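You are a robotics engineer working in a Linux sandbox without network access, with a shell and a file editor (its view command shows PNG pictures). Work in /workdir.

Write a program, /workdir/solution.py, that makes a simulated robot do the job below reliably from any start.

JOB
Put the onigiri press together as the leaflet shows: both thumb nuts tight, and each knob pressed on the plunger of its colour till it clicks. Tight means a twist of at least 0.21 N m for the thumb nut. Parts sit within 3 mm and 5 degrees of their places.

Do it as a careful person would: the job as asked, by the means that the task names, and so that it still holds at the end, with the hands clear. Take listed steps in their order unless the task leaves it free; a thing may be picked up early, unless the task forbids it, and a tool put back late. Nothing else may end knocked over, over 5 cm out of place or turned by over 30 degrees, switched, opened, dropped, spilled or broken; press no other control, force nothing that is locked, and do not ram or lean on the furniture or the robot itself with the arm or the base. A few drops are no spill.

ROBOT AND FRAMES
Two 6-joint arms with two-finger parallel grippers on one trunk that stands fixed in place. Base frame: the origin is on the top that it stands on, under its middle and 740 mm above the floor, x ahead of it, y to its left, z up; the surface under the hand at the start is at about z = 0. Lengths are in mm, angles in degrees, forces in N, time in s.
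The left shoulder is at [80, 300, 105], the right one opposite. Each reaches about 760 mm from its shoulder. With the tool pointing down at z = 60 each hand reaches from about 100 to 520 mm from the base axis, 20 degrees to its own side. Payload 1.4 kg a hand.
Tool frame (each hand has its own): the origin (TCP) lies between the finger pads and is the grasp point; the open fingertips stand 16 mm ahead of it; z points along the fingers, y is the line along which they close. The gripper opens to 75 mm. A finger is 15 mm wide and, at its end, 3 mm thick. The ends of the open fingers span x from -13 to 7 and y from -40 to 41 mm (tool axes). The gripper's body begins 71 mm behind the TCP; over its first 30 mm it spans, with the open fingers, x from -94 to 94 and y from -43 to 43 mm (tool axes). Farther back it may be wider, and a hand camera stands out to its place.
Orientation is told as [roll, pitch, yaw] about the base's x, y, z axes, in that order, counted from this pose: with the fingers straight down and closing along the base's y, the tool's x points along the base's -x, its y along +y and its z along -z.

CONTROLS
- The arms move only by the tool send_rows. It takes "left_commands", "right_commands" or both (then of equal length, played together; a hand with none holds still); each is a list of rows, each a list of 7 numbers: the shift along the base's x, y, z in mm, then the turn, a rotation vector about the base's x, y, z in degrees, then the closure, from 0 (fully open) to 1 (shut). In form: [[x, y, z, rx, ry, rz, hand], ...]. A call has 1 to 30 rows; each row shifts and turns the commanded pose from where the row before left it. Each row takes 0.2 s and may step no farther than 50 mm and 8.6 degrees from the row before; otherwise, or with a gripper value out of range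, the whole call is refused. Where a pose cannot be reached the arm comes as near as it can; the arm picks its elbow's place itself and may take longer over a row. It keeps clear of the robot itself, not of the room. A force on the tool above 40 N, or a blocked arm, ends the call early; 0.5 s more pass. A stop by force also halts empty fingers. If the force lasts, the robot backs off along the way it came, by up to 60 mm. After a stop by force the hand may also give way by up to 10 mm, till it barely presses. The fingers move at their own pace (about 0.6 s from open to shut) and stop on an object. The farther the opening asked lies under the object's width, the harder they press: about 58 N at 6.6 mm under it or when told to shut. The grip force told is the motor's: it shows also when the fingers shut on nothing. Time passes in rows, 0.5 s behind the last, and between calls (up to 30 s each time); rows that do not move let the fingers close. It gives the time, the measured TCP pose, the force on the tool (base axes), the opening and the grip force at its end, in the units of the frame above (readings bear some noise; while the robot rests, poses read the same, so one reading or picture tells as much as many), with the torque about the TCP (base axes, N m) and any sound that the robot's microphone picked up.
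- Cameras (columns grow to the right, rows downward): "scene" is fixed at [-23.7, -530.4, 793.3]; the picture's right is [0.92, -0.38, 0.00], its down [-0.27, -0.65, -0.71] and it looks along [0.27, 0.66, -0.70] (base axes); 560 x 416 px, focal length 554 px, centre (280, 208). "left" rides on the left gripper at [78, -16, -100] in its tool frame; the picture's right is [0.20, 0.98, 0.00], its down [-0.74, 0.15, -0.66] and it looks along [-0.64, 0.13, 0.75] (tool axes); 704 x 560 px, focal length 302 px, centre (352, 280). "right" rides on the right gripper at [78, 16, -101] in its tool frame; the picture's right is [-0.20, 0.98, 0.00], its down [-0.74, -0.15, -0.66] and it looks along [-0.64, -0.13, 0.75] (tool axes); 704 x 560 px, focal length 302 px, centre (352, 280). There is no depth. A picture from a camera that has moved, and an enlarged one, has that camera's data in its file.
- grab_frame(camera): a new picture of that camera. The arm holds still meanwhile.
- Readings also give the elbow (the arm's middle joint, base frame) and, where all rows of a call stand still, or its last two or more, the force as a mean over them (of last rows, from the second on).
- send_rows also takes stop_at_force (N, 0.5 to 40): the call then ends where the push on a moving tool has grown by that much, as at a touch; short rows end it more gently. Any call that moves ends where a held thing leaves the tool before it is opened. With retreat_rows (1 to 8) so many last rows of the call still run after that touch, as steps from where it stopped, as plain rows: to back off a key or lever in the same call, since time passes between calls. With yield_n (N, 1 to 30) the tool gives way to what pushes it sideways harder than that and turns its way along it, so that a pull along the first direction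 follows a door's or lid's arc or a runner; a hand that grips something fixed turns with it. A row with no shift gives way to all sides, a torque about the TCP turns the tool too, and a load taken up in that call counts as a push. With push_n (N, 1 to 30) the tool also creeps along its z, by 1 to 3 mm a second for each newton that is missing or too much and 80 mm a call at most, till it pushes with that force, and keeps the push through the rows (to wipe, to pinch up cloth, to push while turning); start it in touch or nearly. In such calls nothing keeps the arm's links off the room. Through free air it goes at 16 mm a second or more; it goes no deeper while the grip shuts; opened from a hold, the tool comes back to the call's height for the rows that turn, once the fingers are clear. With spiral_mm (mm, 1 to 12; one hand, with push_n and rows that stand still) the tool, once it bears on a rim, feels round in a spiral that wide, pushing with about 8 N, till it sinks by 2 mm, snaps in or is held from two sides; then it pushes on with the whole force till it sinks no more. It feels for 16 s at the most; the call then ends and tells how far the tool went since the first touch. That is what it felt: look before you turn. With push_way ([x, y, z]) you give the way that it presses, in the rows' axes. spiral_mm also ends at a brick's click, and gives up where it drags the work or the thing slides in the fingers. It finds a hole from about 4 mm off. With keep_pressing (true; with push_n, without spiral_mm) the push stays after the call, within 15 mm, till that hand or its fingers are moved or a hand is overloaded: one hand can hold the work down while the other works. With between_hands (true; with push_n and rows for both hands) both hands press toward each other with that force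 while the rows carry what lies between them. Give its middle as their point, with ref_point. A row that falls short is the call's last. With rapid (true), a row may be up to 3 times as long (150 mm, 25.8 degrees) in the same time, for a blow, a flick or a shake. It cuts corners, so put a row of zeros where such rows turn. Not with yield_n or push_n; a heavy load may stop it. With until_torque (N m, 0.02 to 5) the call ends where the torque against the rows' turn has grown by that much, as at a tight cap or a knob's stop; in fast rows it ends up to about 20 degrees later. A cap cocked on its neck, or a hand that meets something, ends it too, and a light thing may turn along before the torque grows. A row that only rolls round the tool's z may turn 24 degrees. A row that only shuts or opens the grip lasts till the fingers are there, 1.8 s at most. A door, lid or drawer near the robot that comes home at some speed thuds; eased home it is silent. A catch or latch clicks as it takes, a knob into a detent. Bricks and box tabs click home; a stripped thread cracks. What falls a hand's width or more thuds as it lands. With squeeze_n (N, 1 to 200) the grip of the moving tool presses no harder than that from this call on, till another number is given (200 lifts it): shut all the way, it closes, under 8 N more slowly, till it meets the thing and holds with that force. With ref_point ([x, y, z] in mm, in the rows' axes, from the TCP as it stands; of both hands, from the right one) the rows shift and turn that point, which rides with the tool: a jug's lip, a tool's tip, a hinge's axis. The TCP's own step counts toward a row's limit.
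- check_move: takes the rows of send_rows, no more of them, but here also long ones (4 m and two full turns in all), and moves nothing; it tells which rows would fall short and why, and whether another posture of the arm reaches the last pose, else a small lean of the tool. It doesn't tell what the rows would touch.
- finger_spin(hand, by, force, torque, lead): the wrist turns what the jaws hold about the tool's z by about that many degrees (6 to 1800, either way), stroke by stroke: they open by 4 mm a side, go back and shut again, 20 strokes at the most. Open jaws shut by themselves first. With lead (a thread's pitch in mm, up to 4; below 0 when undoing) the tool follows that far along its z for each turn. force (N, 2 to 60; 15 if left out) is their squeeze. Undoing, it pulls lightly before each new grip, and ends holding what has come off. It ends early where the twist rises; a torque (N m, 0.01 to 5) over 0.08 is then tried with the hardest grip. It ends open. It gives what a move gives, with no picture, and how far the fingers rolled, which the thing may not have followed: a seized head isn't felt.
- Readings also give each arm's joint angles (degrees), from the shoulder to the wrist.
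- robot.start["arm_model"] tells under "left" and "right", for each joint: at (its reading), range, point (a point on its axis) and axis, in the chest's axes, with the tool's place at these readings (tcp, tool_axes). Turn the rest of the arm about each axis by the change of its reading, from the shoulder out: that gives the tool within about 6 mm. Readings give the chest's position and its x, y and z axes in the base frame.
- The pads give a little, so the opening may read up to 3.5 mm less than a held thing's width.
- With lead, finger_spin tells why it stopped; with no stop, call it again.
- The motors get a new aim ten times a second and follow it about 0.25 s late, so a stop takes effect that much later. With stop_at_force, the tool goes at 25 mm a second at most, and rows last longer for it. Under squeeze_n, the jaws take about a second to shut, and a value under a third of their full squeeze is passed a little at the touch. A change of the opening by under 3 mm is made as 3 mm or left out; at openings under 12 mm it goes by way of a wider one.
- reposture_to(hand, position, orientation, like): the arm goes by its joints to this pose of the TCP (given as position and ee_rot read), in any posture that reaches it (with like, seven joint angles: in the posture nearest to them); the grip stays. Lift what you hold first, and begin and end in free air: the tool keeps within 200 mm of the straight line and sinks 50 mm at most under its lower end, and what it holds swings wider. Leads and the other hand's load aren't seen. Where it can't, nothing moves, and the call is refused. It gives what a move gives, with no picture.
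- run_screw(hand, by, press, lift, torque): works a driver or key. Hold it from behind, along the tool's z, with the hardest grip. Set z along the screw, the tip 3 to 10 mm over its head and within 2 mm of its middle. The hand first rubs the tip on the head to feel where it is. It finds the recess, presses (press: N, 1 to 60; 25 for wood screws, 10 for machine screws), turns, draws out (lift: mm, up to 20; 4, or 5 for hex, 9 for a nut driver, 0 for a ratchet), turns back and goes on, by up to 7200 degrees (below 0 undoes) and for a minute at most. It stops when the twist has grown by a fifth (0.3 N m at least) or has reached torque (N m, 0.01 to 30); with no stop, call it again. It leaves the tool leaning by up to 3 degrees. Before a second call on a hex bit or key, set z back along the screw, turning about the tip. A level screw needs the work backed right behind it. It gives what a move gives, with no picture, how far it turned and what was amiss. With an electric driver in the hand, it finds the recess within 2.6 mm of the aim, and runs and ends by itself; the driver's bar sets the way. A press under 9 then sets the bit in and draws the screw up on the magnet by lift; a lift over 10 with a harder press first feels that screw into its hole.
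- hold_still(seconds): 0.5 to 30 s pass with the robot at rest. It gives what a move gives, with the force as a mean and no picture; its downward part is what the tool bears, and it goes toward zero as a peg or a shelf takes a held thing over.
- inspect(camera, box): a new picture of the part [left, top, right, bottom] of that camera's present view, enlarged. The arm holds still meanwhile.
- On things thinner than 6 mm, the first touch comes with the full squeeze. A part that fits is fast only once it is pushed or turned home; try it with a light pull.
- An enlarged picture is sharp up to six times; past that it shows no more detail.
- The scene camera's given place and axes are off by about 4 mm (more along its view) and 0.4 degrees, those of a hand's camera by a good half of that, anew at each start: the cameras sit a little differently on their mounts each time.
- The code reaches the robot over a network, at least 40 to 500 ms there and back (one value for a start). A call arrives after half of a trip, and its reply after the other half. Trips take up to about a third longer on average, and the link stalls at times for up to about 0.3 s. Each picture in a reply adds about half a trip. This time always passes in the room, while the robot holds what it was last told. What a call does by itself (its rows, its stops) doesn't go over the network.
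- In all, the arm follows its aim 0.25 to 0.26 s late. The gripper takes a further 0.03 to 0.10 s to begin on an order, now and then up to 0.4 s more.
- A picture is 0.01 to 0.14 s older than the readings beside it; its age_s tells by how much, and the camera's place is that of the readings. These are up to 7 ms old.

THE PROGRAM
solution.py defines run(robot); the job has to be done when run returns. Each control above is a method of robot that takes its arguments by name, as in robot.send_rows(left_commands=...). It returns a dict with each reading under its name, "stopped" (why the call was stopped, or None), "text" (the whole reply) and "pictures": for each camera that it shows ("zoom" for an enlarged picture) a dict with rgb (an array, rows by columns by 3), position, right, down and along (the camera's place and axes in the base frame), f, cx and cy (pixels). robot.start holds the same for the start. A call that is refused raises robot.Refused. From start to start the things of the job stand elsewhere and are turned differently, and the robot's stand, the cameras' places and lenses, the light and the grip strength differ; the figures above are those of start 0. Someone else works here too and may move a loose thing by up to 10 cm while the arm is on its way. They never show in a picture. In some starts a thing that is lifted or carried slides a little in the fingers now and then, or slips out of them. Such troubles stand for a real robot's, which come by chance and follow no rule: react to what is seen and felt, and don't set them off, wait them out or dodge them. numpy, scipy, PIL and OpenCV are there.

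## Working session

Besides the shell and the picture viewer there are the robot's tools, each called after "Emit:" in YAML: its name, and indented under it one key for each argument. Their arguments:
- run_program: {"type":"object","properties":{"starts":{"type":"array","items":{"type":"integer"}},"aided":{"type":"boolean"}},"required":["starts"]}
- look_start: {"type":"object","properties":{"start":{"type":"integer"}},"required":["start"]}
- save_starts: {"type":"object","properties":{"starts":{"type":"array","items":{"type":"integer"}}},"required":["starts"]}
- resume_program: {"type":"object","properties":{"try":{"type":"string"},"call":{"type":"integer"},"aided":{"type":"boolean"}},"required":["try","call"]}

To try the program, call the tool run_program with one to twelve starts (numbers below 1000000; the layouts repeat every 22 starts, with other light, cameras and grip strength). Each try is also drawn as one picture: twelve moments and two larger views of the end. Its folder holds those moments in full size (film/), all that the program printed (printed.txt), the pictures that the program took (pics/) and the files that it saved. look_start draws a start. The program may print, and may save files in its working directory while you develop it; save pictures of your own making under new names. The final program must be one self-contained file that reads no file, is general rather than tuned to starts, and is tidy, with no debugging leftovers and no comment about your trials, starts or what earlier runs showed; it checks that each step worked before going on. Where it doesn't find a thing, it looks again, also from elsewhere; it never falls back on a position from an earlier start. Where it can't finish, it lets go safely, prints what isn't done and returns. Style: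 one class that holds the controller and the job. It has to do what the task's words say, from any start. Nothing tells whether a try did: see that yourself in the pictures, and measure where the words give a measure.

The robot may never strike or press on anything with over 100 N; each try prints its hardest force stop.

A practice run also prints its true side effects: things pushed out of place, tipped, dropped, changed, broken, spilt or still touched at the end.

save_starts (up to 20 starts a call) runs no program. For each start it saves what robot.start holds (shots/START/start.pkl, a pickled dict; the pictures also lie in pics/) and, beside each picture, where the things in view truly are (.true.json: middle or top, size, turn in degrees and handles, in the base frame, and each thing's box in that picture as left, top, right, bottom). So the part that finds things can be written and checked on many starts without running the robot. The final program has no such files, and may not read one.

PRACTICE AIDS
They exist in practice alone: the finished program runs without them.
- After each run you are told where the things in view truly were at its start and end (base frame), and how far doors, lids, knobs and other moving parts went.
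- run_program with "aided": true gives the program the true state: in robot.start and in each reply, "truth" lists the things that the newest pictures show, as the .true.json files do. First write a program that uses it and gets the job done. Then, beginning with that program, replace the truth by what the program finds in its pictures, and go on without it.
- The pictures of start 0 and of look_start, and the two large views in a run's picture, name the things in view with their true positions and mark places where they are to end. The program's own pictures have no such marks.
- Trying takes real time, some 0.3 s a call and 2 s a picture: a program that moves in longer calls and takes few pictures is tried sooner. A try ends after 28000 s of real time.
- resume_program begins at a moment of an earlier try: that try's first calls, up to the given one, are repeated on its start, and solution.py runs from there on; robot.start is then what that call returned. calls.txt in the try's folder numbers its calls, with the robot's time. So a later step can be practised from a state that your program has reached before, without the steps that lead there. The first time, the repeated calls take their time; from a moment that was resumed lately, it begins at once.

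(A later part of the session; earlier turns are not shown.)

```bash
cd /workdir; cat s/h_handle.py
```

```text
    # ------------------------------------------------------------ choosing a grip

    def strain(self, poses):
        """A cost for each true tool pose that grows toward the joints' limits; infinite beyond."""
        joints = motor_angles(poses, self.errors)
        margins = self.margins(joints)
        return np.where(margins > (0.6 if self.held() else 2.5), np.exp(-np.maximum(margins, 0) / 5) + abs(joints[:, 5]) / 900, np.inf)

    def stroke_costs(self, poses, rise):
        """The cost of moving the tool between each pose (..., 4, 4) and the one that far above it."""
        costs = np.full(poses.shape[:-2], np.inf)
        downward = poses[..., 2, 2] < -0.5
        if downward.any():
            low = poses[downward]
            costs[downward] = self.strain(low) + self.strain(flat(z=rise) @ low) + 3 * (1 + low[:, 2, 2])
        return costs

    def seat_costs(self, part, holds):
        """For each of the part's seats and each pose of the tool on the part, the cost of fitting it."""
        return self.stroke_costs(np.array(self.seats(part))[:, None] @ holds, ENTRIES[part.kind] + 12)

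    def backed_off(self, poses, part, spare=14):
        """The tool poses drawn back along the fingers, till these stand clear over the part."""
        poses = np.array(poses)
        top = self.outline_of(part)[:, 2].max()
        tips = poses[..., 2, 3] + 16 * poses[..., 2, 2]
        back = np.maximum(top + spare - tips, 0) / np.minimum(poses[..., 2, 2], -0.5)
        poses[..., :3, 3] += poses[..., :3, 2] * back[..., None]
        return poses

    def gripper_room(self, poses, opening, part):
        """For each pose, how far the empty gripper stays from the table and from all things but this part."""
        balls = gripper_balls(opening)
        room = np.minimum(self.clearances(poses, balls, [part]), lowest(poses, balls[balls[:, 3] > 0]))
        return np.where(lowest(poses, balls) > 0.5, room, -1)

    def room_along(self, start, end, opening, part):
        return self.gripper_room([start] + straight(start, end, 15), opening, part).min()

    def put_room(self, part, pose, width):
        """The room for lowering the part till the tool has this pose, and for letting go."""
        return self.room_along(flat(z=ENTRIES[part.kind] + 12) @ pose, pose, width + 8, part) + 2

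    def detour_costs(self, ways):
        """The cost of grips that can't seat the part but stand it up, lay it on its side, or only move it."""
        return np.select([abs(ways.tilt - 7) < 58, abs(ways.tilt - 7) < 146], [9, 16], 23) + abs(ways.tilt) / 40

    def choose_grip(self, part):
        """The easiest grip that takes the part, if possible one that can also fit it."""
        ways = grips(part)
        ways = chosen(ways, np.isfinite(self.stroke_costs(self.where(part) @ ways.pose, 8)))
        picks = self.where(part) @ ways.pose
        hovers = self.backed_off(picks, part)
        if not len(picks):
            return None
        costs = (np.r_[self.seat_costs(part, ways.pose), self.detour_costs(ways)[None]] + ways.cost
                 + self.stroke_costs(picks, 8) + self.strain(hovers)
                 + np.maximum(10 - np.minimum(elbow_room(picks), elbow_room(hovers)), 0) / 6)
        seats, best, approaches = self.seats(part), None, {}
        for goal, i in zip(*np.unravel_index(np.argsort(costs, axis=None), costs.shape)):
            if costs[goal, i] >= (best.cost if best else np.inf):
                break
            way = chosen(ways, i)
            if i not in approaches:
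                approaches[i] = self.approach(part, way, hovers[i], picks[i])
            opening, squeeze = approaches[i]
            if goal < len(seats) and costs[goal, i] + squeeze < (best.cost if best else np.inf):
                room = self.put_room(part, seats[goal] @ way.pose, way.width)
                squeeze = max(squeeze, (14 - room) / 5) if room > 4 else np.inf
            if costs[goal, i] + squeeze < (best.cost if best else np.inf):
                stroke = [hovers[i], picks[i] @ frame((0, 0, 1.5)), flat(z=8) @ picks[i]]
                if self.allowed(motor_angles(stroke, self.errors), opening):
                    best = Record(way=way, opening=opening, cost=costs[goal, i] + squeeze)
                else:
                    approaches[i] = opening, np.inf
        return best

    def approach(self, part, way, hover, pose):
        """The best opening for coming down on the part, and a cost for the lack of room."""
        balls = gripper_balls(way.width + 6)
        if (block_distances(place(way.pose, balls[:, :3]), part.blocks) - balls[:, 3]).min() < 1:
            return 0, np.inf
        best = 0, np.inf
        for wider, cost in ((6, 1.5), (12, 0.4), (24, 0)):
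            opening = min(way.width + wider, 75)
            room = self.room_along(hover, pose, opening, part)
            if room < 0.5:
                break
            cost += max(14 - room, 0) / 5 + max(4 - room, 0)
            best = min(best, (opening, cost), key=lambda option: option[1])
        return best

    def choose_seat(self, part):
        """Which of its seats the gripped part can be lowered onto, if any."""
        hold, seats = inverse(part.pose), self.seats(part)
        costs = self.seat_costs(part, hold[None])[:, 0]
        for i in np.flatnonzero(np.isfinite(costs)):
            room = self.put_room(part, seats[i] @ hold, self.width)
            costs[i] += max(14 - room, 0) / 5 if room > 2.5 else np.inf
        return costs.argmin() if np.isfinite(costs.min()) else None

    def free_spots(self, part):
        """Some roomy spots on the table, in easy reach and within the area where the parts lay."""
        spots = np.array([(x, y, 5) for x in range(120, 540, 15) for y in range(-200, 760, 15)
                          if cv2.pointPolygonTest(self.work_area, (x, y), True) > -5], float)
        room = self.distances(spots, [part])
        worth = np.minimum(room, 70) - abs(length(spots - ARM_FOOT) - 290) / 10
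        found = []
        for spot in spots[np.argsort(-worth)]:
            if len(found) < 10 and all(length(spot - other) > 45 for other in found):
                found.append(spot * [1, 1, 0])
        return np.array(found)

    def choose_rest(self, part):
        """A pose on the table for the gripped part, as upright as the grip allows and handy for the next."""
        ways = grips(part)
        ways = chosen(ways, (ways.tilt % 10 == 0) & (ways.cost < 1.5))
        fitting = self.seat_costs(part, ways.pose)
        for i in np.flatnonzero(np.isfinite(fitting.min(0))):
            pose = self.seats(part)[fitting[:, i].argmin()] @ ways.pose[i]
            fitting[:, i] += 0 if self.gripper_room([pose], ways.width[i] + 8, part)[0] > 4 else np.inf
        onward = np.minimum(fitting.min(0), self.detour_costs(ways)) + ways.cost
        balls, outline, options = gripper_balls(self.width + 12), part_balls(part), []
        for tilt in range(-54, 56, 3):
            tool = frame(turn=(0, -tilt, 0)) @ frame(turn=DOWN)
            tool[:3, 3] = -place(tool @ part.pose, part.middle) * [1, 1, 0] - UP * lowest([tool @ part.pose], outline)
            slant = lean(tool @ part.pose)
            sideways = 76 < slant < 108 and part.kind not in ('plate', 'bar')
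            if (slant < 22 or sideways) and lowest([tool], balls[balls[:, 3] > 0]) > 3 and lowest([tool], balls) > 0:
                options.append((abs(slant - 90 * sideways) / 6 + (tilt / 35) ** 2 + 20 * sideways, tool))
        if not options:
            return None
        tool = min(options, key=lambda option: option[0])[1]
        puts = np.array([flat(*spot, yaw) @ tool for spot in self.free_spots(part) for yaw in range(0, 360, 15)])
        costs = self.stroke_costs(puts, 15)
        for i in np.flatnonzero(np.isfinite(costs)):
            room = min(self.gripper_room(puts[[i]], self.width + 24, part)[0],
                       self.distances(place(puts[i] @ part.pose, outline[:, :3]), [part]).min() - 6)
            inside = min(cv2.pointPolygonTest(self.work_area, tuple(point[:2]), True)
                         for point in place(puts[i] @ part.pose, outline[::5, :3]))
            costs[i] += max(25 - room, 0) / 5 + max(20 - elbow_room(puts[[i]])[0], 0) + max(-inside, 0)
            costs[i] += 0 if room > 3 and inside > -20 else np.inf
        for i in np.argsort(costs)[:60]:
            if np.isfinite(costs[i]):
                picks = settled(puts[i] @ part.pose) @ ways.pose
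                clear = lowest(picks, balls[balls[:, 3] > 0][::3]) > 3
                costs[i] += np.min(self.stroke_costs(picks[clear], 25) + onward[clear], initial=40) - 50
        return puts[costs.argmin()] @ part.pose if np.isfinite(costs.min()) else None

    # ------------------------------------------------------------ picking

    def pick(self, part):
        """Finds the part and grips it."""
        for _ in range(8):
            self.find(part)
            plan, planned_at = self.choose_grip(part), self.where(part)
            if plan is None:
                raise Trouble('there is no way to grip the %s' % part.name)
            self.said('plan', part.name, plan.way.tilt, plan.opening, plan.cost)

            def unmoved():
                shift = gap(planned_at, self.where(part))
                return part.sure and length(shift[:3]) < 6 and length(shift[3:6 if part.period else 5]) < 8

            def grip_pose():
                return self.where(part) @ plan.way.pose

            self.closure = closure_for(plan.opening)
            above = self.raised(self.backed_off(grip_pose(), part), 105, self.balls(plan.opening))
            if above is not None:
                self.travel(above)
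                self.look()
            if not unmoved():
                continue
            self.travel(motor_angles([self.backed_off(grip_pose(), part)], self.errors)[0])
            if part.name not in self.look(part) and part.name not in self.look():
                self.lose(part)
            if not unmoved() or self.room_along(self.where(self.tool), grip_pose(), plan.opening, part) < -1:
                continue
            if plan.opening < plan.way.width + 20:
                self.settle(self.backed_off(grip_pose(), part, 5))
                self.look(part)
            if self.glide(grip_pose(), stop_at_force=14) or length(gap(self.where(self.tool), grip_pose())[:3]) < 3:
                self.settle(grip_pose(), 0.9)
                if self.grip(part, plan.way):
                    return
            self.open_to(plan.opening)
            self.glide(self.backed_off(self.where(self.tool), part))
            self.lose(part)
        raise Trouble('the %s could not be gripped' % part.name)

    def grip(self, part, way):
        """Shuts the fingers on the part, which squares it between the pads."""
        self.open_to(0)
        self.said('grip', part.name, self.reply['left_opening'], way.width)
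        if abs(self.reply['left_opening'] - way.width + 1) > 4:
            return False
        self.attach(part, self.tool, (0.4, 3, 0.4, 2, 0.7, 3))
        self.constrain(part, self.tool, inverse(way.pose), [0, 16, 0, 6, 0, 6 * way.square], way.jaws)
        self.width = self.reply['left_opening']
        return True

    def holding(self):
        return self.reply['left_opening'] > max(self.width - 9, 4)

    def check_hold(self):
        if not self.holding():
            raise Trouble('the %s slipped out of the fingers' % self.held().name)

    def lose(self, part):
        """Takes the part to be missing. Unless it stood on the table, it may now lie anyhow."""
        pose = self.where(part)
        part.fallen = part.fallen or lean(pose) > 3 or pose[2, 3] > 4
        self.assume(part, None, flat(*pose[:2, 3], yaw=heading(pose)), 5 * ON_TABLE)
        part.sure, part.score = False, 0

    # ------------------------------------------------------------ placing

    def lift(self, height):
        """Raises the tool straight up by the height, or as far as it can go."""
        start = self.where(self.tool)
        poses = [flat(z=z) @ start for z in np.arange(1, height + 1)]
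        reach = np.cumprod(self.margins(motor_angles(poses, self.errors)) > 0.7).sum()
        if reach:
            self.glide(poses[reach - 1], 8)

    def carry(self, part, pose):
        """Brings the gripped part to some way over this pose."""
        joints = motor_angles([flat(z=z) @ pose @ inverse(part.pose) for z in (10, 14, 18, 22)], self.errors)
        self.travel(joints[max(np.cumprod(self.margins(joints) > 1).sum() - 1, 0)])
        self.check_hold()

    def line_up(self, part, target, height, tolerance=0.6):
        """Holds the part this high over the pose that target() gives, by pictures of both."""
        before = self.pictures
        for _ in range(5):
            self.settle(flat(z=height) @ target() @ inverse(part.pose), tolerance)
            self.check_hold()
            self.look(part, *self.under(part))
            miss = gap(flat(z=height) @ target(), self.where(part))
            self.said('line_up', part.name, height, miss, 'hand', six(part.pose))
            if part.seen > before and length(miss[:2]) < 1.3 * tolerance and length(miss[3:]) < 2 * tolerance:
                return
        if part.seen <= before and not self.regain(part):
            raise Trouble('the %s does not lie right in the fingers' % part.name)

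    def regain(self, part):
        """Looks for a part that has shifted far between the pads. Tells if it is seen again."""
        hold, best = part.pose, Record(quality=0.55)
        for turn, slide in product(range(-45, 46, 15), (0, 6)):
            part.pose = frame((0, 0, slide), (0, turn, 0)) @ hold
            fit = self.measure(self.view, part, self.slacks(part)[1])
            if fit and fit.good and fit.quality > best.quality:
                best = fit
        part.pose = hold
        if best.quality > 0.55:
            self.assume(part, self.tool, self.camera.pose @ best.pose, self.slacks(part)[0])
        return part.name in self.look(part)

    def lower(self, part, target, radii=(0, 2.5, 4, 0)):
        """Lowers the part onto the target pose and feels round where it catches. Tells if it got there."""
        goal = self.readings_for([flat(z=-3) @ target() @ inverse(part.pose)])[0]
        goal = frame((self.command - self.tool.reading)[:3, 3] * [1, 1, 0]) @ goal
        for radius in radii:
            if radius:
                caught = flat(z=self.tool.reading[2, 3] - goal[2, 3] - 6) @ goal
                self.send([frame(caught[:3, 3] + [*polar(radius, angle), 0],
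                                 flat(yaw=radius / 3 * np.sin(np.radians(2.5 * angle)))[:3, :3] @ goal[:3, :3])
                           for angle in range(0, 721, 45)])
                self.check_hold()
            self.send(straight(self.command, goal, 4), stop_at_force=10)
            self.check_hold()
            miss = (self.where(part) - target())[2, 3]
            self.said('lowered', gap(target(), self.where(part)), self.reply['left_contact_force'], self.reply['stopped'])
            if miss < 2.2:
                return True
        return False

    def release(self, part, parent, wider=12):
        """Takes the push off the part and opens the fingers a little."""
        self.attach(part, parent, (0.7, 0.7, 0.7, 1, 1, 1.5))
        push = gap(self.tool.reading, self.command)
        if length(push[:3]) > 4 or length(push[3:]) > 2:
            self.send(straight(self.command, self.tool.reading))
        self.open_to(min(self.width + wider, 75))

    def withdraw(self, part):
        self.lift(max(self.outline_of(part)[:, 2].max() + 28 - self.where(self.tool)[2, 3], 10))

    def put_down(self, part):
        """Sets the gripped part on a free spot of the table."""
        rest = self.choose_rest(part)
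        if rest is None:
            raise Trouble('there is no free spot for the %s' % part.name)
        self.said('put_down', part.name, six(rest), lean(rest))
        self.carry(part, flat(z=2) @ rest)
        self.look()
        self.settle(flat(z=6) @ rest @ inverse(part.pose), 1.5)
        self.lower(part, lambda: rest, [0])
        self.release(part, None)
        self.assume(part, None, settled(part.pose), 3 * ON_TABLE)
        self.withdraw(part)
        part.fallen = lean(part.pose) > 45
        fit = self.look(part).get(part.name)
        if part.fallen or not (fit and fit.good):
            part.fallen = True
            self.lose(part)
```

```bash
cd /workdir; cat s/i_job.py s/z_dev.py x/full.py; cat sm.sh lg.sh build.sh
```

```text
    # ------------------------------------------------------------ where the parts belong

    def seat(self, part):
        """Where the part comes to rest when it is let down in its place, before any pressing or turning."""
        if part.kind == 'plate':
            return self.where(self.base) @ flat(z=SLAB_TOP)
        if part.kind == 'bar':
            return self.where(self.base) @ flat(z=SHOULDER)
        if part.kind == 'nut':
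            side = -1 if part.name.startswith('first') else 1
            return self.where(self.base) @ flat(side * POST, 0, THREAD_TOP - NUT_LEAD_IN)
        stud = self.where(self.plate) @ flat(PITCH * (list(COLOURS).index(part.shape) - 1))
        if part.kind == 'ring':
            return stud @ flat(z=PLATE_TOP)
        below = self.where(self.under(part)[0], None)
        if part.kind == 'plunger':
            return stud @ flat(*place(inverse(stud), below[:3, 3])[:2], STUD_TOP)
        return stud @ flat(*place(inverse(stud) @ below, STEM_TOP * UP)[:2], STUD_TOP + STEM_TOP - KNOB_BORE)

    def under(self, part):
        """The part that it goes on or into, if that is small enough to be pictured with it."""
        name = {'ring': 'mould plate', 'plunger': '%s ring' % part.shape, 'knob': '%s plunger' % part.shape}
        return [self.parts[name[part.kind]]] if part.kind in name else []

    def seats(self, part):
        return [self.seat(part) @ flat(yaw=turn) for turn in range(0, 360, part.period or 15)]

    def misplacement(self, part):
        """How far the part is from its place, as a twist."""
        seat = self.seat(part)
        if part.kind == 'nut' and part.fast:
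            seat = seat @ flat(z=SHOULDER + BAR_TOP - THREAD_TOP + NUT_LEAD_IN)
        turn = heading(inverse(seat) @ self.where(part))
        if part.period and part.kind != 'nut':
            turn = part.period * round(turn / part.period)
        return gap(seat @ flat(yaw=turn), self.where(part))

    def near_place(self, part):
        miss = self.misplacement(part)
        return length(miss[:2]) < 3 and abs(miss[2]) < 3 and length(miss[3:5]) < 4 and abs(miss[5]) < 5.5

    def in_place(self, part):
        return part.parent is self.base and self.near_place(part)

    def confirm(self, part):
        """Looks at a part that was just fitted, from elsewhere if need be, and tells if it is in place."""
        seen = part.name in self.look(part, *self.under(part))
        for _ in range(3):
            if seen and self.in_place(part):
                break
            self.face(part)
            seen |= part.name in self.look(part, *self.under(part))
        self.said('confirm', part.name, seen, self.misplacement(part))
        if not seen and not part.fast:
            self.lose(part)
        if not self.in_place(part):
            return False
        if part.kind in ('plate', 'ring', 'plunger', 'bar'):
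            seat = inverse(self.where(self.base)) @ self.where(part) @ inverse(twisted(self.misplacement(part)))
            self.loosen(part, [0, 0, 1, 1, 1, 0])
            self.constrain(part, self.base, seat, [0, 0, 25, 25, 25, 0])
        return True

    # ------------------------------------------------------------ the steps

    def fit(self, part):
        """Takes a part from where it lies and lets it down in its place, or sets it down for a better grip."""
        if self.held() is not part:
            self.pick(part)
            self.lift(25)
            self.check_hold()
            self.look(part)
        entry, seat = ENTRIES[part.kind], self.choose_seat(part)
        if seat is None:
            return self.put_down(part)

        def target():
            return self.seats(part)[seat]

        self.carry(part, flat(z=entry) @ target())
        if not self.press_shown(self.look()):
            self.check_press()
            self.carry(part, flat(z=entry) @ target())
            self.look()
        self.snapped = False
        for _ in range(3):
            self.line_up(part, target, entry + 3)
            if self.lower(part, target):
                break
            self.glide(flat(z=entry + 4) @ target() @ inverse(part.pose), 6)
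            self.look()
        else:
            raise Trouble('the %s does not go into its place' % part.name)
        if part.kind == 'knob':
            self.press_home(part)
        self.release(part, self.base)
        self.withdraw(part)
        self.confirm(part)

    def press_shown(self, fits):
        return any(part.name in fits for part in self.known() if self.base is part or self.base is part.parent)

    def check_press(self):
        """Makes sure from elsewhere that the press still stands where it was."""
        for _ in range(3):
            self.face(self.base)
            if self.press_shown(self.look()):
                return
        self.base.sure, self.base.score = False, 0
        raise Trouble('the press is not where it was')

    def press_home(self, knob):
        """Presses the gripped knob straight down, ever harder, till it clicks."""
        upright = self.where(knob) @ inverse(knob.pose)
        joints, trim = motor_angles([upright], self.errors)[0], np.zeros(6)

        def pressing(force):
            return tool_poses(joints[None] + yielding(joints, knob.pose[:3, 3], -force) + trim)[0]

        force = 0
        while not self.snapped and self.reply['left_contact_force'][2] < 36 and force < 60:
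            force += 3
            pushed = self.send(straight(self.command, pressing(force), 3))
            self.said('press', force, self.reply['left_contact_force'], self.reply['left_torque'], gap(upright, self.where(self.tool)), self.tool.joints - joints, joint_angles(self.command[None])[0] - self.tool.joints)
            if not pushed:
                break
            level = flat(z=self.where(self.tool)[2, 3] - upright[2, 3]) @ upright
            trim += 0.5 * (motor_angles([level], self.errors)[0] - self.tool.joints)
        knob.fast = self.snapped
        trim[:] = 0
        self.send(straight(self.command, pressing(0), 5))

    def choose_sweep(self, nut):
        """The grip that turns the nut farthest in one stroke, with the nut's first and last angle."""
        seat, angles, best = self.seat(nut), np.arange(0, 720, 5), None
        turned = np.array([seat @ flat(yaw=angle) for angle in angles])
        ways = grips(nut)
        for way in [chosen(ways, np.argmax(ways.square & (ways.tilt == tilt))) for tilt in range(-35, 40, 5)]:
            high, low = flat(z=6) @ turned @ way.pose, flat(z=-10) @ turned @ way.pose
            free = np.all([self.margins(motor_angles(poses, self.errors)) > 3.5 for poses in (high, low)], 0)
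            free[free] = self.clearances(flat(z=10) @ low[free], gripper_balls(48), [nut, self.base, self.bar]) > 7
            edges = np.flatnonzero(np.diff(np.r_[0, free, 0])).reshape(-1, 2)
            for first, after in edges:
                span = angles[after - 1] - angles[first] - 5
                worth = min(span // 45 * 45, 180) - 3 * abs(way.tilt)
                if span >= 45 and (best is None or worth > best.worth):
                    spare = (span - min(span // 45 * 45, 180)) / 2
                    best = Record(way=way, first=angles[after - 1] - spare, last=angles[first] + 5 + spare, worth=worth)
        if best is None:
            raise Trouble('the %s cannot be turned there' % nut.name)
        return best

    def tighten(self, nut):
        """Screws the nut down, stroke by stroke about its own axis, till the twist is well over the mark."""
        sweep, turned = self.choose_sweep(nut), 0
        self.said('sweep', sweep.way.tilt, sweep.first, sweep.last)

        def angle():
            """The nut's angle, counted for the flats on which a stroke would begin."""
            return sweep.first + 4 - (sweep.first + 4 - heading(inverse(self.seat(nut)) @ self.where(nut))) % 45

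        def arc_of(start, end, rise, hold):
            axis = self.seat(nut)
            height = (inverse(axis) @ self.where(nut))[2, 3] + rise
            angles = np.linspace(start, end, int(abs(end - start) / 16) + 2)
            return list(self.readings_for([axis @ flat(z=height, yaw=turn) @ hold for turn in angles]))

        self.closure, now = closure_for(48), angle()
        start = self.seat(nut) @ flat(z=self.misplacement(nut)[2] + 1.5, yaw=now) @ sweep.way.pose
        above = self.raised(start, self.outline_of(nut)[:, 2].max() + 14, self.balls(48), 0)
        if above is None:
            raise Trouble('there is no room over the %s' % nut.name)
        self.travel(above)
        self.look(nut)
        self.glide(start)
        while not nut.fast:
            if turned > 9 * 360:
                raise Trouble('the %s does not come tight' % nut.name)
            self.move(arc_of(now, angle(), 1.5, sweep.way.pose), rapid=True)
            self.look(nut)
            now = angle()
            nut.pose = nut.pose @ flat(yaw=now - heading(inverse(self.seat(nut)) @ self.where(nut)))
            self.settle(flat(z=1.5) @ self.where(nut) @ sweep.way.pose, 2)
            if not self.grip(nut, sweep.way):
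                raise Trouble('the %s could not be gripped' % nut.name)
            aim, hold = sweep.last, inverse(nut.pose)

            def reached():
                return now + 90 - (now + 90 - heading(inverse(self.seat(nut)) @ self.where(nut))) % 360

            if not self.send(arc_of(now, aim, -3, hold)[1:], until_torque=0.3, rapid=True):
                aim = reached()
                while not nut.fast and aim > sweep.last:
                    aim -= 4
                    self.send(arc_of(aim, aim, -3, hold) * 2)
                    self.said('twist', aim, reached(), self.reply['left_torque'], self.reply['left_contact_force'])
                    nut.fast = self.reply['left_torque'][2] > TIGHT and reached() - aim > 3.5
            self.said('stroke', now, reached(), (inverse(self.seat(nut)) @ self.where(nut))[:3, 3], self.reply['left_torque'], self.reply['left_contact_force'])
            turned, now = turned + now - reached(), reached()
            self.release(nut, self.base, 20)
        self.withdraw(nut)
        if not self.confirm(nut):
            nut.fast = False
            raise Trouble('the %s has jammed above the bar' % nut.name)

    # ------------------------------------------------------------ the job

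    def park_right_arm(self):
        """Draws the right hand up and back, out of the left arm's way."""
        poses = [read_pose(self.reply, 'right')]
        for goal in (frame((370, -297, 150), DOWN), flat(260, -420, 160, -30) @ frame(turn=DOWN)):
            poses += straight(poses[-1], goal, 30, 7)
        self.take(self.robot.send_rows(right_commands=rows_through(poses, 0.0)))

    def done(self, part):
        return part.fast if part.kind in ('nut', 'knob') else self.in_place(part)

    def steps(self):
        """The parts in the leaflet's order."""
        return [part for kind in ENTRIES for part in self.parts.values() if part.kind == kind]

    def locked_in(self, part):
        """Whether a later part already sits on this one."""
        later = list(ENTRIES)[list(ENTRIES).index(part.kind) + 1:]
        return any(other.kind in later and other.parent is self.base
                   and (part.shape == other.shape or None in (part.shape, other.shape))
                   for other in self.parts.values())

    def next_step(self):
        return next((part for part in self.steps() if not self.done(part) and not self.locked_in(part)), None)

    def recover(self, keep):
        """After a mishap: gets the hand clear. What it still holds is kept or put down."""
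        part = self.held()
        if part:
            self.open_to(0)
            miss = self.misplacement(part)
        if part and not self.holding():
            self.lose(part)
        if not self.held():
            self.open_to(max(self.reply['left_opening'], 44))
            self.lift(40)
        elif part.fast or part.kind == 'nut' and miss[2] < 2 and length(miss[:2]) < 4:
            self.release(part, self.base)
            self.withdraw(part)
        else:
            self.lift(ENTRIES[part.kind] + 10)
            self.look(part)
            if not keep:
                self.put_down(part)

    def begin(self):
        """Finds the parts. The right arm makes way if they lie near it."""
        self.lift(25)
        self.look()
        if not self.survey([self.base]):
            raise Trouble('the base is not to be found')
        if self.where(self.base)[1, 3] - self.reply['right_position'][1] < 600:
            self.park_right_arm()
        self.survey(list(self.parts.values()))
        self.work_area = cv2.convexHull(np.float32(np.vstack(list(map(self.outline_of, self.known())))[:, :2]))

    def step(self, part):
        """Does the next thing that this part needs; with no part left, looks the press over."""
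        if not self.survey([self.base]):
            raise Trouble('the base is not to be found')
        if self.held() and self.held() is not part:
            self.put_down(self.held())
        if part is None:
            for _ in range(2):
                self.face(self.bar)
                self.look()
        elif part.kind == 'nut' and self.in_place(part):
            self.tighten(part)
        elif part.parent is not self.base or self.in_place(part) or not self.confirm(part):
            self.fit(part)

    def assemble(self):
        """Works through the steps, and tries each again after a mishap."""
        tries, mishaps, looked_over = Counter(), 0, False
        while self.next_step() or not looked_over:
            part = self.next_step()
            tries[part and part.name] += 1
            if max(tries.values()) > 10:
                return
            try:
                if mishaps:
                    self.recover(keep=mishaps < 2)
                self.step(part)
                mishaps, looked_over = 0, part is None
                self.finished(part)  # DEV
            except (Trouble, self.robot.Refused) as trouble:
                print('Trying again, as %s.' % trouble)
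                self.mishap(trouble)  # DEV
                mishaps += 1

    def leave(self):
        """Lets go of what is held and takes the hand clear of everything."""
        try:
            if self.held():
                self.recover(keep=False)
            self.lift(30)
            self.travel(PARKED)
        except (Trouble, self.robot.Refused):
            if self.held():
                self.send(straight(self.command, flat(z=-300) @ self.command), stop_at_force=8)
                self.release(self.held(), None)
            self.lift(100)

    def work(self):
        try:
            self.begin()
            self.assemble()
        except (Trouble, self.robot.Refused) as trouble:
            print('Giving up, as %s.' % trouble)
        self.leave()
        undone = [part.name for part in self.steps() if not self.done(part)]
        print('Not done: %s.' % ', '.join(undone) if undone else 'The press is put together.')

# ---------------------------------------------------------------- DEV ONLY
import time, pickle, os, traceback
np.set_printoptions(precision=2, suppress=True, linewidth=200)
class Spy:
    def __init__(s, robot): s.r = robot; s.start = robot.start; s.Refused = robot.Refused; s.n = 0; s.t = 0; s.last = None
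    def __getattr__(s, name):
        def call(**k):
            s.n += 1; r = getattr(s.r, name)(**k); s.t = r.get('time_s', s.t); s.last = r
            if r.get('truth'): s.truth = r['truth']
            if name not in ('grab_frame', 'inspect'):
                t = r['text']; extra = [l for l in t.splitlines() if not l.startswith(('left_', 'right_', 'time_s', 'chest', 'left joints', 'right joints'))]
                if (extra or r.get('stopped')) and name != 'check_move': LOG('   <', name, r.get('stopped'), ' | '.join(l for l in extra if not l.startswith('stopped'))[:300])
            return r
        return call
T0 = time.time(); LOGF = open('log.txt', 'w'); SPY = []
def LOG(*a):
    print(f'[{SPY[0].n} t{SPY[0].t:.0f}]' if SPY else '', *a, file=LOGF, flush=True)
def six(T): return np.r_[T[:3, 3], rotation_vector(T[:3, :3])]
class Dev(PressAssembler):
    npic = 0
    def __init__(s, robot):
        SPY.append(Spy(robot)); s.notes = []; super().__init__(SPY[0])
    def note(s, view, part, fit, contrast=None):
        if fit is not None: s.notes.append((part, fit, contrast))
    def look(s, *a, **k):
        s.notes = []; t0 = time.process_time(); fits = super().look(*a, **k)
        if s.view is not None:
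            im = s.view.rgb[..., ::-1].copy()
            for part, fit, contrast in s.notes:
                if contrast is None or fit.good:
                    for (u, v), e in zip(pixels(s.view, place(fit.pose, fit.points)), fit.errors):
                        cv2.circle(im, (int(u * 8 - 4), int(v * 8 - 4)), 7, ((255, 0, 0) if fit.fair else (0, 0, 255)) if abs(e) < 1.2 else (0, 0, 0), -1, cv2.LINE_AA, 3)
            cv2.imwrite(f'fit{SPY[0].n:04d}.jpg', im)
        LOG(f'  look x{(s.view.f if s.view else 0) / s.lens.f:.1f} {time.process_time() - t0:.1f}s', '; '.join(
            f"{''.join(w[:3] for w in p.name.split())}{'' if c is None else '?'}{'' if f.good else '~' if f.fair else '!'} q{f.quality:.2f} v{f.share:.1f}" + (f' s{f.surprise:.0f}' if getattr(f, 'surprise', 0) > 6 else '') + (f' c{f.colour:.1f}' if f.colour < .6 else '')
            for p, f, c in s.notes if (c is None and f.share > .25) or f.good))
        return fits
    def state(s):
        for p in s.parts.values():
            if p.pose is not None: LOG('    ', p.name, 'sure' if p.sure else 'hint', six(s.where(p)))
        LOG('    errors', s.errors, 'cam', gap(s.mount, s.camera.pose))
    def mishap(s, t):
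        LOG('MISHAP', repr(t), '|', ' < '.join(f'{f.name}:{f.lineno}' for f in traceback.extract_tb(t.__traceback__)[::-1]))
    def finished(s, part):
        if part and s.done(part): LOG('DONE', part.name, 'wall', round(time.time() - T0)); s.checkpoint(part.name.replace(' ', '_'))
    def dump(s, part, spot, views, close):
        pickle.dump(dict(part=part.name, spot=spot, close=[{**vars(v), 'cache': {}} for v in close], views=[{**vars(v), 'cache': {}, 'evidence': np.float16(v.evidence)} for v in views], truth=vars(SPY[0]).get('truth')), open('examine%d.pkl' % SPY[0].n, 'wb'))
    def said(s, *w): LOG(*[round(float(x), 2) if isinstance(x, (float, np.floating)) else x for x in w])
    def checkpoint(s, name):
        LOG('CHECKPOINT', name, 'call', SPY[0].n)
        pickle.dump((SPY[0].n, {k: v for k, v in vars(s).items() if k not in ('robot', 'notes', 'view')}), open(name + '.pkl', 'wb'))
    @classmethod
    def restore(cls, robot, path):
        s = cls.__new__(cls); SPY.append(Spy(robot)); SPY[0].n, d = pickle.load(open('/workdir/runs/' + path + '.pkl', 'rb'))
        vars(s).update(d); s.robot = SPY[0]; s.notes = []
        for p in s.parts.values(): vars(p).setdefault('fast', False)
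        vars(s).setdefault('snapped', False); vars(s).setdefault('halt', None); vars(s).setdefault('work_area', np.float32([[100,0],[500,0],[500,400],[100,400]]))
        return s
def run(robot):
    a = Dev(robot) if not FROM else Dev.restore(robot, FROM)
    try:
        if not FROM:
            a.begin(); LOG('survey', len(a.known()), len(a.visited)); a.checkpoint('survey')
        a.assemble(); a.leave()
        print('END', [p.name for p in a.steps() if not a.done(p)], 'cpu', round(time.process_time()))
    except Exception:
        LOG(traceback.format_exc()); a.checkpoint('error'); print('CRASH')
    a.state()
#!/bin/bash
# ./sm.sh N : summary of the last N runs
cd /workdir; for d in $(ls -d runs/*/ | tail -$1); do echo "== $d $(grep -c DONE $d/log.txt) done, $(grep -E 'DONE|FAILED' $d/log.txt | tail -1)"; grep -E -e "MISHAP|FAILED|Error|survey [0-9]|   < " $d/log.txt | grep -v -e "heard: snap$" -e "torque grew" | cut -c1-${2:-220} | head -${3:-14}; done
#!/bin/bash
# ./lg.sh [run] : brief log
cd /workdir; d=${1:+runs/$1}; d=${d:-$(ls -d runs/*/ | tail -1)}; echo $d; grep -v -e " look x" -e "] grip " -e "] lag " -e CHECKP -e "]     " -e " t0] DONE" $d/log.txt | cut -c1-250
#!/bin/bash
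# ./build.sh x/foo.py -> dev build with that script ; ./build.sh -> final build
cd /workdir
if [ -n "$1" ]; then cat s/[a-x]_*.py s/z_dev.py $1 > solution.py; else cat s/[a-y]_*.py | grep -v -e '# DEV$' -e '^ *self.said(' > solution.py; fi
python3 -m py_compile solution.py && wc -l solution.py
```

```bash
cd /workdir; grep -v "] lag" runs/035_start122/log.txt | cut -c1-200 | head -40; echo; grep -n -e "MISHAP" -e "guibar" -e "guide bar" runs/035_start125/log.txt | sed -n '1,60p' | cut -c1-210 | tail -42
```

```text
[2 t1]   look x1.0 2.8s moupla? q0.73 v0.9; heaplu? q0.53 v0.9; grekno? q0.68 v1.0
[6 t10]   look x1.0 4.7s grekno! q0.12 v0.8 c0.4; moupla? q0.76 v1.0; moupla? q0.77 v1.0; guibar? q0.70 v1.0; heaplu? q0.69 v1.0; heaplu? q0.52 v1.0; triplu? q0.65 v1.0; rouplu? q0.63 v1.0; grekno? q0
[10 t20]   look x1.0 1.1s moupla q0.74 v0.7; grekno q0.59 v1.0; hearin? q0.56 v0.7; hearin? q0.53 v0.7; tririn? q0.71 v1.0; yelkno? q0.80 v1.0; rouplu? q0.76 v0.8 c0.5; secthunut? q0.68 v1.0; rouplu? 
[12 t25]   look x1.0 0.8s hearin? q0.55 v1.0; pinkno? q0.73 v1.0; yelkno? q0.61 v1.0; hearin? q0.57 v0.9; yelkno? q0.61 v1.0
[16 t30]   look x1.0 1.3s moupla q0.76 v1.0; guibar q0.68 v1.0; heaplu q0.69 v1.0; tririn q0.79 v0.8; grekno q0.65 v1.0; secthunut q0.64 v1.0; bas? q0.57 v1.0; hearin? q0.66 v0.9; yelkno? q0.74 v0.5; 
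[20 t33]   look x1.0 1.0s moupla q0.73 v0.6; guibar q0.70 v0.6; tririn q0.58 v1.0; rouplu q0.75 v1.0; grekno q0.64 v1.0; secthunut q0.67 v1.0; bas? q0.52 v1.0; bas? q0.52 v1.0; hearin? q0.61 v1.0; yel
[21 t33]   look x1.8 1.0s moupla q0.68 v0.6; guibar q0.55 v0.5 c0.5; tririn~ q0.44 v1.0; rouplu q0.77 v0.4; grekno q0.60 v0.8; secthunut q0.54 v1.0; hearin? q0.62 v0.6; yelkno? q0.66 v0.6; hearin? q0.
[23 t40]   look x1.0 1.4s moupla q0.74 v0.8; guibar q0.63 v0.7; heaplu q0.78 v1.0; grekno! q0.36 v1.0; secthunut q0.67 v1.0; bas? q0.52 v1.0; bas? q0.52 v1.0; firthunut? q0.59 v1.0
[24 t40]   look x1.4 0.8s moupla q0.73 v0.8; guibar q0.57 v0.7 c0.5; secthunut q0.65 v1.0; firthunut? q0.55 v1.0
[26 t48]   look x1.0 0.8s moupla q0.70 v0.5; guibar q0.63 v0.9; heaplu q0.68 v1.0; triplu? q0.66 v1.0; triplu? q0.67 v1.0
[28 t53]   look x1.0 1.2s 
[32 t60]   look x1.0 1.1s moupla q0.74 v0.6; guibar q0.62 v0.3; pinkno q0.59 v1.0; tririn q0.76 v1.0; bas? q0.57 v0.5; hearin? q0.69 v0.7; yelkno? q0.75 v1.0; grekno? q0.70 v0.8; hearin? q0.74 v0.7; y
[36 t68]   look x1.0 0.9s moupla q0.72 v1.0; guibar q0.67 v0.9; heaplu q0.76 v0.9; triplu! q0.67 v0.5 c0.1; rouplu q0.70 v1.0; secthunut q0.65 v1.0; bas? q0.52 v0.9; bas? q0.51 v0.9; grekno? q0.63 v1.
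[38 t74]   look x1.0 0.8s heaplu q0.57 v1.0; triplu q0.60 v1.0; rouplu q0.68 v0.4 c0.6
[40 t79]   look x1.0 1.0s moupla q0.77 v0.8; guibar q0.64 v0.9; heaplu q0.80 v0.3
[44 t87]   look x1.0 0.8s pinkno q0.62 v0.6; hearin? q0.81 v1.0; hearin? q0.53 v1.0; hearin? q0.58 v1.0; yelkno? q0.60 v1.0; hearin? q0.80 v1.0; yelkno? q0.61 v1.0
[48 t92]   look x1.0 0.7s moupla q0.68 v0.4; guibar q0.70 v0.6; hearin~ q0.47 v1.0; tririn q0.68 v0.5; secthunut q0.59 v1.0; bas? q0.51 v0.3; yelkno? q0.83 v1.0; grekno? q0.74 v1.0; firthunut? q0.65 v
[50 t99]   look x1.0 0.8s hearin q0.51 v0.3; tririn q0.76 v0.7; triplu q0.67 v1.0; rourin? q0.62 v1.0
[52 t105]   look x1.0 0.5s moupla q0.76 v0.5; guibar q0.71 v0.9
[54 t112]   look x1.0 0.4s yelkno? q0.60 v0.5; yelkno? q0.65 v0.5
[56 t120]   look x1.0 0.6s triplu q0.66 v1.0 c0.6
[58 t125]   look x1.0 1.0s moupla q0.69 v0.9 s8; guibar! q0.44 v0.8 c0.6; hearin q0.69 v1.0; heaplu q0.77 v1.0; tririn q0.82 v1.0; rouplu q0.82 v1.0; bas? q0.50 v0.6; bas? q0.50 v0.6; yelkno? q0.67 v1
[60 t130]   look x1.0 0.6s tririn q0.63 v0.3; rourin? q0.63 v0.9; rourin? q0.62 v0.9
[62 t138]   look x1.0 0.8s guibar q0.57 v0.4; hearin q0.63 v1.0; tririn q0.64 v0.6; rouplu q0.73 v0.8 c0.6; grekno q0.61 v1.0; secthunut q0.62 v1.0; yelkno? q0.82 v1.0; firthunut? q0.61 v1.0; yelkno? 
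[64 t143]   look x1.0 0.5s pinkno q0.71 v1.0
[66 t151]   look x1.0 0.4s 
[68 t157]   look x1.0 0.5s triplu q0.75 v0.5; rourin? q0.63 v0.8; rourin? q0.74 v0.8
[68 t157] Traceback (most recent call last):
  File "solution.py", line 2212, in run
    a.begin(); LOG('survey', len(a.known()), len(a.visited)); a.checkpoint('survey')
    ~~~~~~~^^
  File "solution.py", line 2087, in begin
    raise Trouble('the base is not to be found')
RuntimeError: the base is not to be found

[68 t157] CHECKPOINT error call 68
[68 t157]      base hint [356.7  391.76   0.    -0.    -0.   -95.71]
[68 t157]      mould plate sure [470.21 328.93  -0.06   0.11  -0.04 -88.84]
[68 t157]      guide bar sure [541.41 371.65   0.05  -0.09  -0.22  88.27]
[68 t157]      heart ring sure [245.62 505.27  -0.03  -0.03   0.03 -65.1 ]

133:[225 t282]   look x2.2 0.2s bas q0.55 v0.3; moupla q0.83 v0.3; guibar q0.77 v0.3; tririn q0.69 v0.8; triplu q0.66 v0.6; rourin q0.75 v0.6; rouplu q0.83 v0.7
140:[229 t288] plan guide bar -5 44.0 2.58
142:[231 t293]   look x1.0 0.2s bas q0.58 v0.5; moupla q0.55 v0.3; guibar q0.90 v0.6; rourin q0.84 v0.4
144:[233 t295]   look x1.3 0.1s guibar q0.99 v0.6
145:[239 t299]   look x1.3 0.1s guibar q0.98 v0.5
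146:[243 t304] grip guide bar 31.3 32.0
151:[250 t312] line_up guide bar 40 [ 0.68  0.33 -0.66  0.45  0.05 -0.14] hand [ -0.28   0.    19.02 179.83  -0.     7.76]
153:[256 t316] line_up guide bar 40 [ 0.37  1.09 -0.6   0.46  0.01 -0.14] hand [ -0.27   0.    19.01 179.83  -0.     7.76]
155:[261 t320] line_up guide bar 40 [ 0.6  -0.51  0.48  0.11  0.07 -0.15] hand [ -0.28   0.    19.   179.83  -0.     7.75]
157:[264 t322] line_up guide bar 40 [-0.42  0.33 -0.14  0.14 -0.05  0.11] hand [ -0.27   0.    19.   179.83  -0.     7.76]
159:[265 t322] line_up guide bar 40 [-0.39  0.3  -0.15  0.15 -0.06  0.09] hand [ -0.27   0.    19.01 179.83  -0.     7.76]
161:[266 t322] MISHAP RuntimeError('the guide bar does not lie right in the fingers') | line_up:1768 < fit:1917 < step:2106 < assemble:2119
166:[277 t332] line_up guide bar 40 [-0.57  0.62 -0.26  0.18  0.01 -0.01] hand [ -0.27   0.    19.   179.83  -0.     7.76]
168:[280 t334] line_up guide bar 40 [-0.14 -0.15 -0.1   0.01  0.07 -0.21] hand [ -0.27   0.    19.   179.83  -0.     7.76]
170:[281 t334] line_up guide bar 40 [-0.15 -0.21 -0.21  0.02  0.07 -0.22] hand [ -0.27   0.    19.   179.83  -0.     7.76]
172:[282 t334] line_up guide bar 40 [-0.16 -0.2  -0.22  0.04  0.08 -0.23] hand [ -0.27   0.    19.   179.83  -0.     7.76]
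174:[283 t334] line_up guide bar 40 [-0.17 -0.19 -0.23  0.05  0.08 -0.24] hand [ -0.27   0.    19.   179.83  -0.     7.76]
176:[284 t334] MISHAP RuntimeError('the guide bar does not lie right in the fingers') | line_up:1768 < fit:1917 < step:2106 < assemble:2119
178:[287 t339] put_down guide bar [ 224.9   160.      2.45   -1.67    0.   -179.99] 1.06
182:[295 t350]   look x1.3 0.2s guibar q0.98 v0.5
183:[295 t350] plan guide bar 5 56.0 0.73
185:[297 t352]   look x1.0 0.2s bas q0.80 v0.7; moupla q0.86 v0.3; guibar q0.99 v0.9; hearin q0.84 v0.8; heaplu q0.88 v0.4; tririn q0.86 v0.6; triplu q0.81 v0.3; yelkno q0.86 v0.6; grekno q0.85 v0.9; secthunut 
187:[299 t354]   look x1.4 0.2s guibar q0.99 v0.7
188:[303 t359] grip guide bar 31.3 32.0
193:[310 t368] line_up guide bar 40 [ 0.23 -0.7   0.12 -0.23 -0.02  0.19] hand [   1.08   -0.     18.54 -179.83   -0.      7.82]
195:[313 t370] line_up guide bar 40 [ 0.2  -0.34  0.11 -0.1   0.01  0.2 ] hand [   1.08   -0.     18.56 -179.83    0.      7.83]
197:[314 t370] line_up guide bar 40 [ 0.16 -0.4   0.02 -0.09  0.01  0.2 ] hand [   1.08   -0.     18.57 -179.83    0.      7.83]
199:[315 t370] line_up guide bar 40 [ 0.14 -0.45  0.03 -0.08  0.01  0.2 ] hand [   1.08   -0.     18.58 -179.83    0.      7.82]
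201:[316 t370] line_up guide bar 40 [ 0.12 -0.48  0.05 -0.07  0.01  0.2 ] hand [   1.08   -0.     18.58 -179.83    0.      7.82]
203:[317 t370] MISHAP RuntimeError('the guide bar does not lie right in the fingers') | line_up:1768 < fit:1917 < step:2106 < assemble:2119
204:[320 t375]   look x1.3 0.2s bas q0.78 v0.3; pinkno q0.87 v1.0; yelkno q0.87 v1.0; firthunut q0.69 v1.0; secthunut q0.80 v1.0; guibar q0.83 v0.3
205:[320 t375] put_down guide bar [ 225.08  160.01    1.99    1.34    0.13 -179.8 ] 0.86
209:[328 t386]   look x1.4 0.2s bas q0.88 v0.3; guibar q0.99 v0.7
210:[328 t386] plan guide bar 5 56.0 0.66
212:[330 t388]   look x1.0 0.2s bas q0.78 v0.7; moupla q0.90 v0.3; guibar q0.99 v0.9; hearin q0.86 v0.8; heaplu q0.89 v0.4; tririn q0.81 v0.7; triplu q0.90 v0.3; yelkno q0.67 v0.6; grekno q0.87 v0.9; secthunut 
214:[332 t390]   look x1.4 0.2s bas q0.83 v0.3; guibar q0.99 v0.7
215:[338 t397] grip guide bar 31.3 32.0
218:[342 t403]   look x1.0 0.2s bas q0.80 v0.3; pinkno q0.89 v1.0; tririn q0.63 v0.3; yelkno q0.89 v1.0; firthunut q0.74 v1.0; secthunut q0.85 v1.0; guibar q0.85 v0.3
220:[348 t408] line_up guide bar 40 [-0.27 -0.14 -0.41 -0.13  0.14  0.16] hand [ -0.2   -0.05  18.86 179.77   0.03  -7.86]
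222:[349 t408] line_up guide bar 40 [-0.26 -0.2  -0.38 -0.1   0.14  0.16] hand [ -0.2   -0.05  18.86 179.77   0.03  -7.86]
224:[350 t408] line_up guide bar 40 [-0.26 -0.25 -0.35 -0.09  0.13  0.15] hand [ -0.2   -0.05  18.87 179.77   0.03  -7.86]
226:[351 t408] line_up guide bar 40 [-0.26 -0.28 -0.32 -0.07  0.13  0.15] hand [ -0.2   -0.05  18.87 179.77   0.03  -7.86]
```

```bash
cd /workdir; cat s/b_models.py | sed -n 1,187p
```

```text
# ---------------------------------------------------------------- shapes of the parts

COLOURS = {'heart': 'pink', 'triangle': 'yellow', 'round': 'green'}
PITCH, POST, PIN = 63.0, 116.0, 31.5
SLAB_TOP, SHOULDER, THREAD_TOP = 20.0, 90.8, 114.0
PLATE_TOP, STUD_TOP, RING_TOP, STEM_TOP = 10.7, 17.0, 36.0, 90.0
BAR_TOP, NUT_TOP, KNOB_TOP = 11.0, 18.0, 30.0
NUT_LEAD_IN, KNOB_BORE = 4.2, 14.0
TIGHT = 0.5  # N m as the motors read it, the joints' friction included

# The kinds of parts in the leaflet's order, and how far each slides down into its place.
ENTRIES = {'plate': 10, 'ring': 6.5, 'plunger': 29.6, 'bar': 37, 'nut': NUT_LEAD_IN, 'knob': KNOB_BORE}


def arc(centre, radius, first, last, count):
    return centre + polar(radius, np.linspace(first, last, count))


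def circle(radius, count=24):
    return polar(radius, np.arange(count) * 360 / count)


def rectangle(x, y):
    return np.array([[x, -y], [x, y], [-x, y], [-x, -y]], float)


def lobes(shape):
    """The circles (x, y, radius) at the corners of a plunger's foot."""
    if shape == 'round':
        return [(0, 0, 21.0)]
    if shape == 'triangle':
        return [(*polar(16.04, angle), 8.54) for angle in (-30, 90, 210)]
    return [(0, -15.74, 4.8), (10.3, 7.93, 12.13), (-10.3, 7.93, 12.13)]


def outline(shape, margin):
    """The outline of a plunger's foot, widened by the margin."""
    corners = [((x, y), radius + margin) for x, y, radius in lobes(shape)]
    if shape == 'round':
        return circle(corners[0][1], 32)
    if shape == 'triangle':
        return np.vstack([arc(*corner, first, first + 120, 8)
                          for corner, first in zip(corners, (-90, 30, 150))])
    tip, lobe = corners[:2]
    notch = np.degrees(np.arccos(-min(lobe[0][0] / lobe[1], 0.999)))
    half = np.vstack([arc(*tip, -90, -40, 4), arc(*lobe, -40, notch, 12)])
    return np.vstack([half, (half * [-1, 1])[-2:0:-1]])


def solid(sections, paint, x=0, tube=False):
    """The mesh through (outline, height) sections; an edge is two ends and two face normals."""
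    ring = np.array([np.c_[points + [x, 0], np.full(len(points), z)] for points, z in sections])
    if tube:
        ring = np.concatenate([ring, ring[:1]])
    else:
        ring = np.concatenate([0 * ring[:1] + ring[0].mean(0), ring, 0 * ring[:1] + ring[-1].mean(0)])
    onward = np.roll(ring, -1, 1)
    normal = unit(np.cross(onward[1:] - ring[:-1], ring[1:] - onward[:-1]))
    faces = np.concatenate([np.stack([ring[:-1], onward[:-1], onward[1:]], 2),
                            np.stack([ring[:-1], onward[1:], ring[1:]], 2)]).reshape(-1, 3, 3)
    level = np.stack([ring[:-1], onward[:-1], np.roll(normal, 1, 0), normal], 2)
    upright = np.stack([ring[:-1], ring[1:], np.roll(normal, 1, 1), normal], 2)
    edges = np.concatenate([level, upright] if tube else [level[1:], upright[1:-1]])
    return Record(faces=faces, paint=np.full(len(faces), paint), edges=edges.reshape(-1, 4, 3))


def lathe(profile, paint, x=0, count=24):
    return solid([(circle(radius, count), z) for radius, z in profile], paint, x)


def prism(points, bottom, top, paint):
    return solid([(points, bottom), (points, top)], paint)


def hole(radius, x, z):
    rim = np.c_[circle(radius) + [x, 0], np.full(24, z)]
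    onward = np.roll(rim, -1, 0)
    edges = np.stack([rim, onward, 0 * rim + UP, unit([x, 0, z] - (rim + onward) / 2)], 1)
    return Record(faces=np.zeros((0, 3, 3)), paint=np.full(0, ''), edges=edges)


def joined(*meshes):
    return Record(**{key: np.concatenate([vars(mesh)[key] for mesh in meshes])
                     for key in ('faces', 'paint', 'edges')})


def block(x, y, bottom, top, radius=0, half=(0, 0)):
    """An upright box with round corners, for distances: middle, half sizes and corner radius."""
    return [x, y, (bottom + top) / 2, *half, (top - bottom) / 2, radius]


def shape_blocks(shape, margin, bottom, top, x=0):
    circles = lobes(shape) + ([] if shape == 'round' else [(0, 0, 16.5)])
    return [block(x + a, b, bottom, top, radius + margin) for a, b, radius in circles]


def base_model():
    meshes = [solid([(rectangle(134, 43), 3.4), (rectangle(134, 43), SLAB_TOP - 1.6),
                     (rectangle(132.4, 41.4), SLAB_TOP)], 'red')]
    blocks = [block(0, 0, 0, SLAB_TOP, half=(134, 43))]
    for side in (-1, 1):
        meshes += [lathe([(9, SLAB_TOP), (9, SHOULDER), (4, SHOULDER), (4, THREAD_TOP - 1.5),
                          (2.8, THREAD_TOP)], '', side * POST),
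                   lathe([(3.4, SLAB_TOP), (3.4, SLAB_TOP + 5), (1.7, SLAB_TOP + 9)], '',
                         side * PIN, 12)]
        blocks += [block(side * POST, 0, 0, SHOULDER, 9), block(side * POST, 0, 0, THREAD_TOP, 4),
                   block(side * PIN, 0, 0, SLAB_TOP + 10, 4)]
    return joined(*meshes), blocks


def plate_model():
    meshes = [prism(rectangle(98, 28), 0, PLATE_TOP, 'grey')]
    meshes += [hole(4.55, x, PLATE_TOP) for x in (-PIN, PIN)]
    blocks = [block(0, 0, 0, PLATE_TOP, half=(98, 28))]
    for shape, x in zip(COLOURS, (-PITCH, 0, PITCH)):
        steps = (0.1, PLATE_TOP), (0.1, 14.1), (-1.7, STUD_TOP)
        meshes.append(solid([(outline(shape, margin), z) for margin, z in steps], COLOURS[shape], x))
        blocks += shape_blocks(shape, 0, 0, STUD_TOP, x)
    return joined(*meshes), blocks


def ring_model(shape):
    steps = (4, 0), (4, RING_TOP), (2.7, RING_TOP), (1.2, RING_TOP - 6.8), (1.2, 0)
    mesh = solid([(outline(shape, margin), z) for margin, z in steps], COLOURS[shape], tube=True)
    return mesh, shape_blocks(shape, 4, 0, RING_TOP)


def plunger_model(shape):
    mesh = joined(prism(outline(shape, 0), 0, 6.1, COLOURS[shape]),
                  lathe([(6.05, 6.1), (6.05, 82.4), (2.7, STEM_TOP)], COLOURS[shape]))
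    return mesh, shape_blocks(shape, 0, 0, 6.1) + [block(0, 0, 0, STEM_TOP, 6)]


def bar_model():
    mesh = joined(prism(rectangle(132, 16), 0, BAR_TOP, 'wood'),
                  *[hole(7.2, x, BAR_TOP) for x in (-PITCH, 0, PITCH)],
                  *[hole(4.6, x, BAR_TOP) for x in (-POST, POST)])
    return mesh, [block(0, 0, 0, BAR_TOP, half=(132, 16))]


def nut_model():
    mesh = joined(lathe([(9, 0), (9, 6)], 'grey', count=16),
                  prism(circle(15.5, 8), 6, NUT_TOP, 'grey'), hole(4.25, 0, NUT_TOP))
    return mesh, [block(0, 0, 0, 6, 9), block(0, 0, 6, NUT_TOP, 15.5)]


def knob_model(shape):
    profile = (11.8, 0), (11.8, 18), (15.6, 18), (15.6, 25.2), (12, KNOB_TOP)
    mesh = lathe(profile, COLOURS[shape], count=32)
    return mesh, [block(0, 0, 0, 18, 11.8), block(0, 0, 18, KNOB_TOP, 15.6)]


def make_parts():
    """Every part by name. It looks the same after a turn by its period; 0 means any turn."""
    periods = {'heart': 360, 'triangle': 120, 'round': 0}
    table = [('base', 'base', None, 180, base_model()), ('mould plate', 'plate', None, 360, plate_model()),
             ('guide bar', 'bar', None, 180, bar_model())]
    for shape in COLOURS:
        table += [(shape + ' ring', 'ring', shape, periods[shape], ring_model(shape)),
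                  (shape + ' plunger', 'plunger', shape, periods[shape], plunger_model(shape)),
                  (COLOURS[shape] + ' knob', 'knob', shape, 0, knob_model(shape))]
    table += [(which + ' thumb nut', 'nut', None, 45, nut_model()) for which in ('first', 'second')]
    parts = {}
    for name, kind, shape, period, (mesh, blocks) in table:
        corners = np.unique(mesh.faces.reshape(-1, 3).round(2), axis=0)
        parts[name] = Record(name=name, kind=kind, shape=shape, period=period, mesh=mesh,
                             blocks=np.array(blocks, float), corners=corners,
                             middle=UP * corners[:, 2].max() / 2, parent=None, pose=None, sure=False,
                             score=0, fast=False, fallen=False, seen=0)
    return parts


def finger_sections(opening, side, margin=0):
    """One finger as (outline, z) sections in the tool's axes."""
    sections = []
    for z, back, thick in ((-50, -56, 24), (-6, -21, 8), (16 + margin, -5.5, 3)):
        middle = [(back + 6) / 2, side * (opening + thick) / 2]
        sections.append((rectangle((6 - back) / 2 + margin, thick / 2 + margin) + middle, z))
    return sections


def gripper_faces(opening):
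    """Triangles that cover the gripper as its camera sees it, in the tool's axes."""
    body = prism(rectangle(52, max(opening / 2 + 28, 48)) - [42, 0], -95, -48, '')
    return joined(body, *[solid(finger_sections(opening, side, 1.5), '') for side in (-1, 1)]).faces
```

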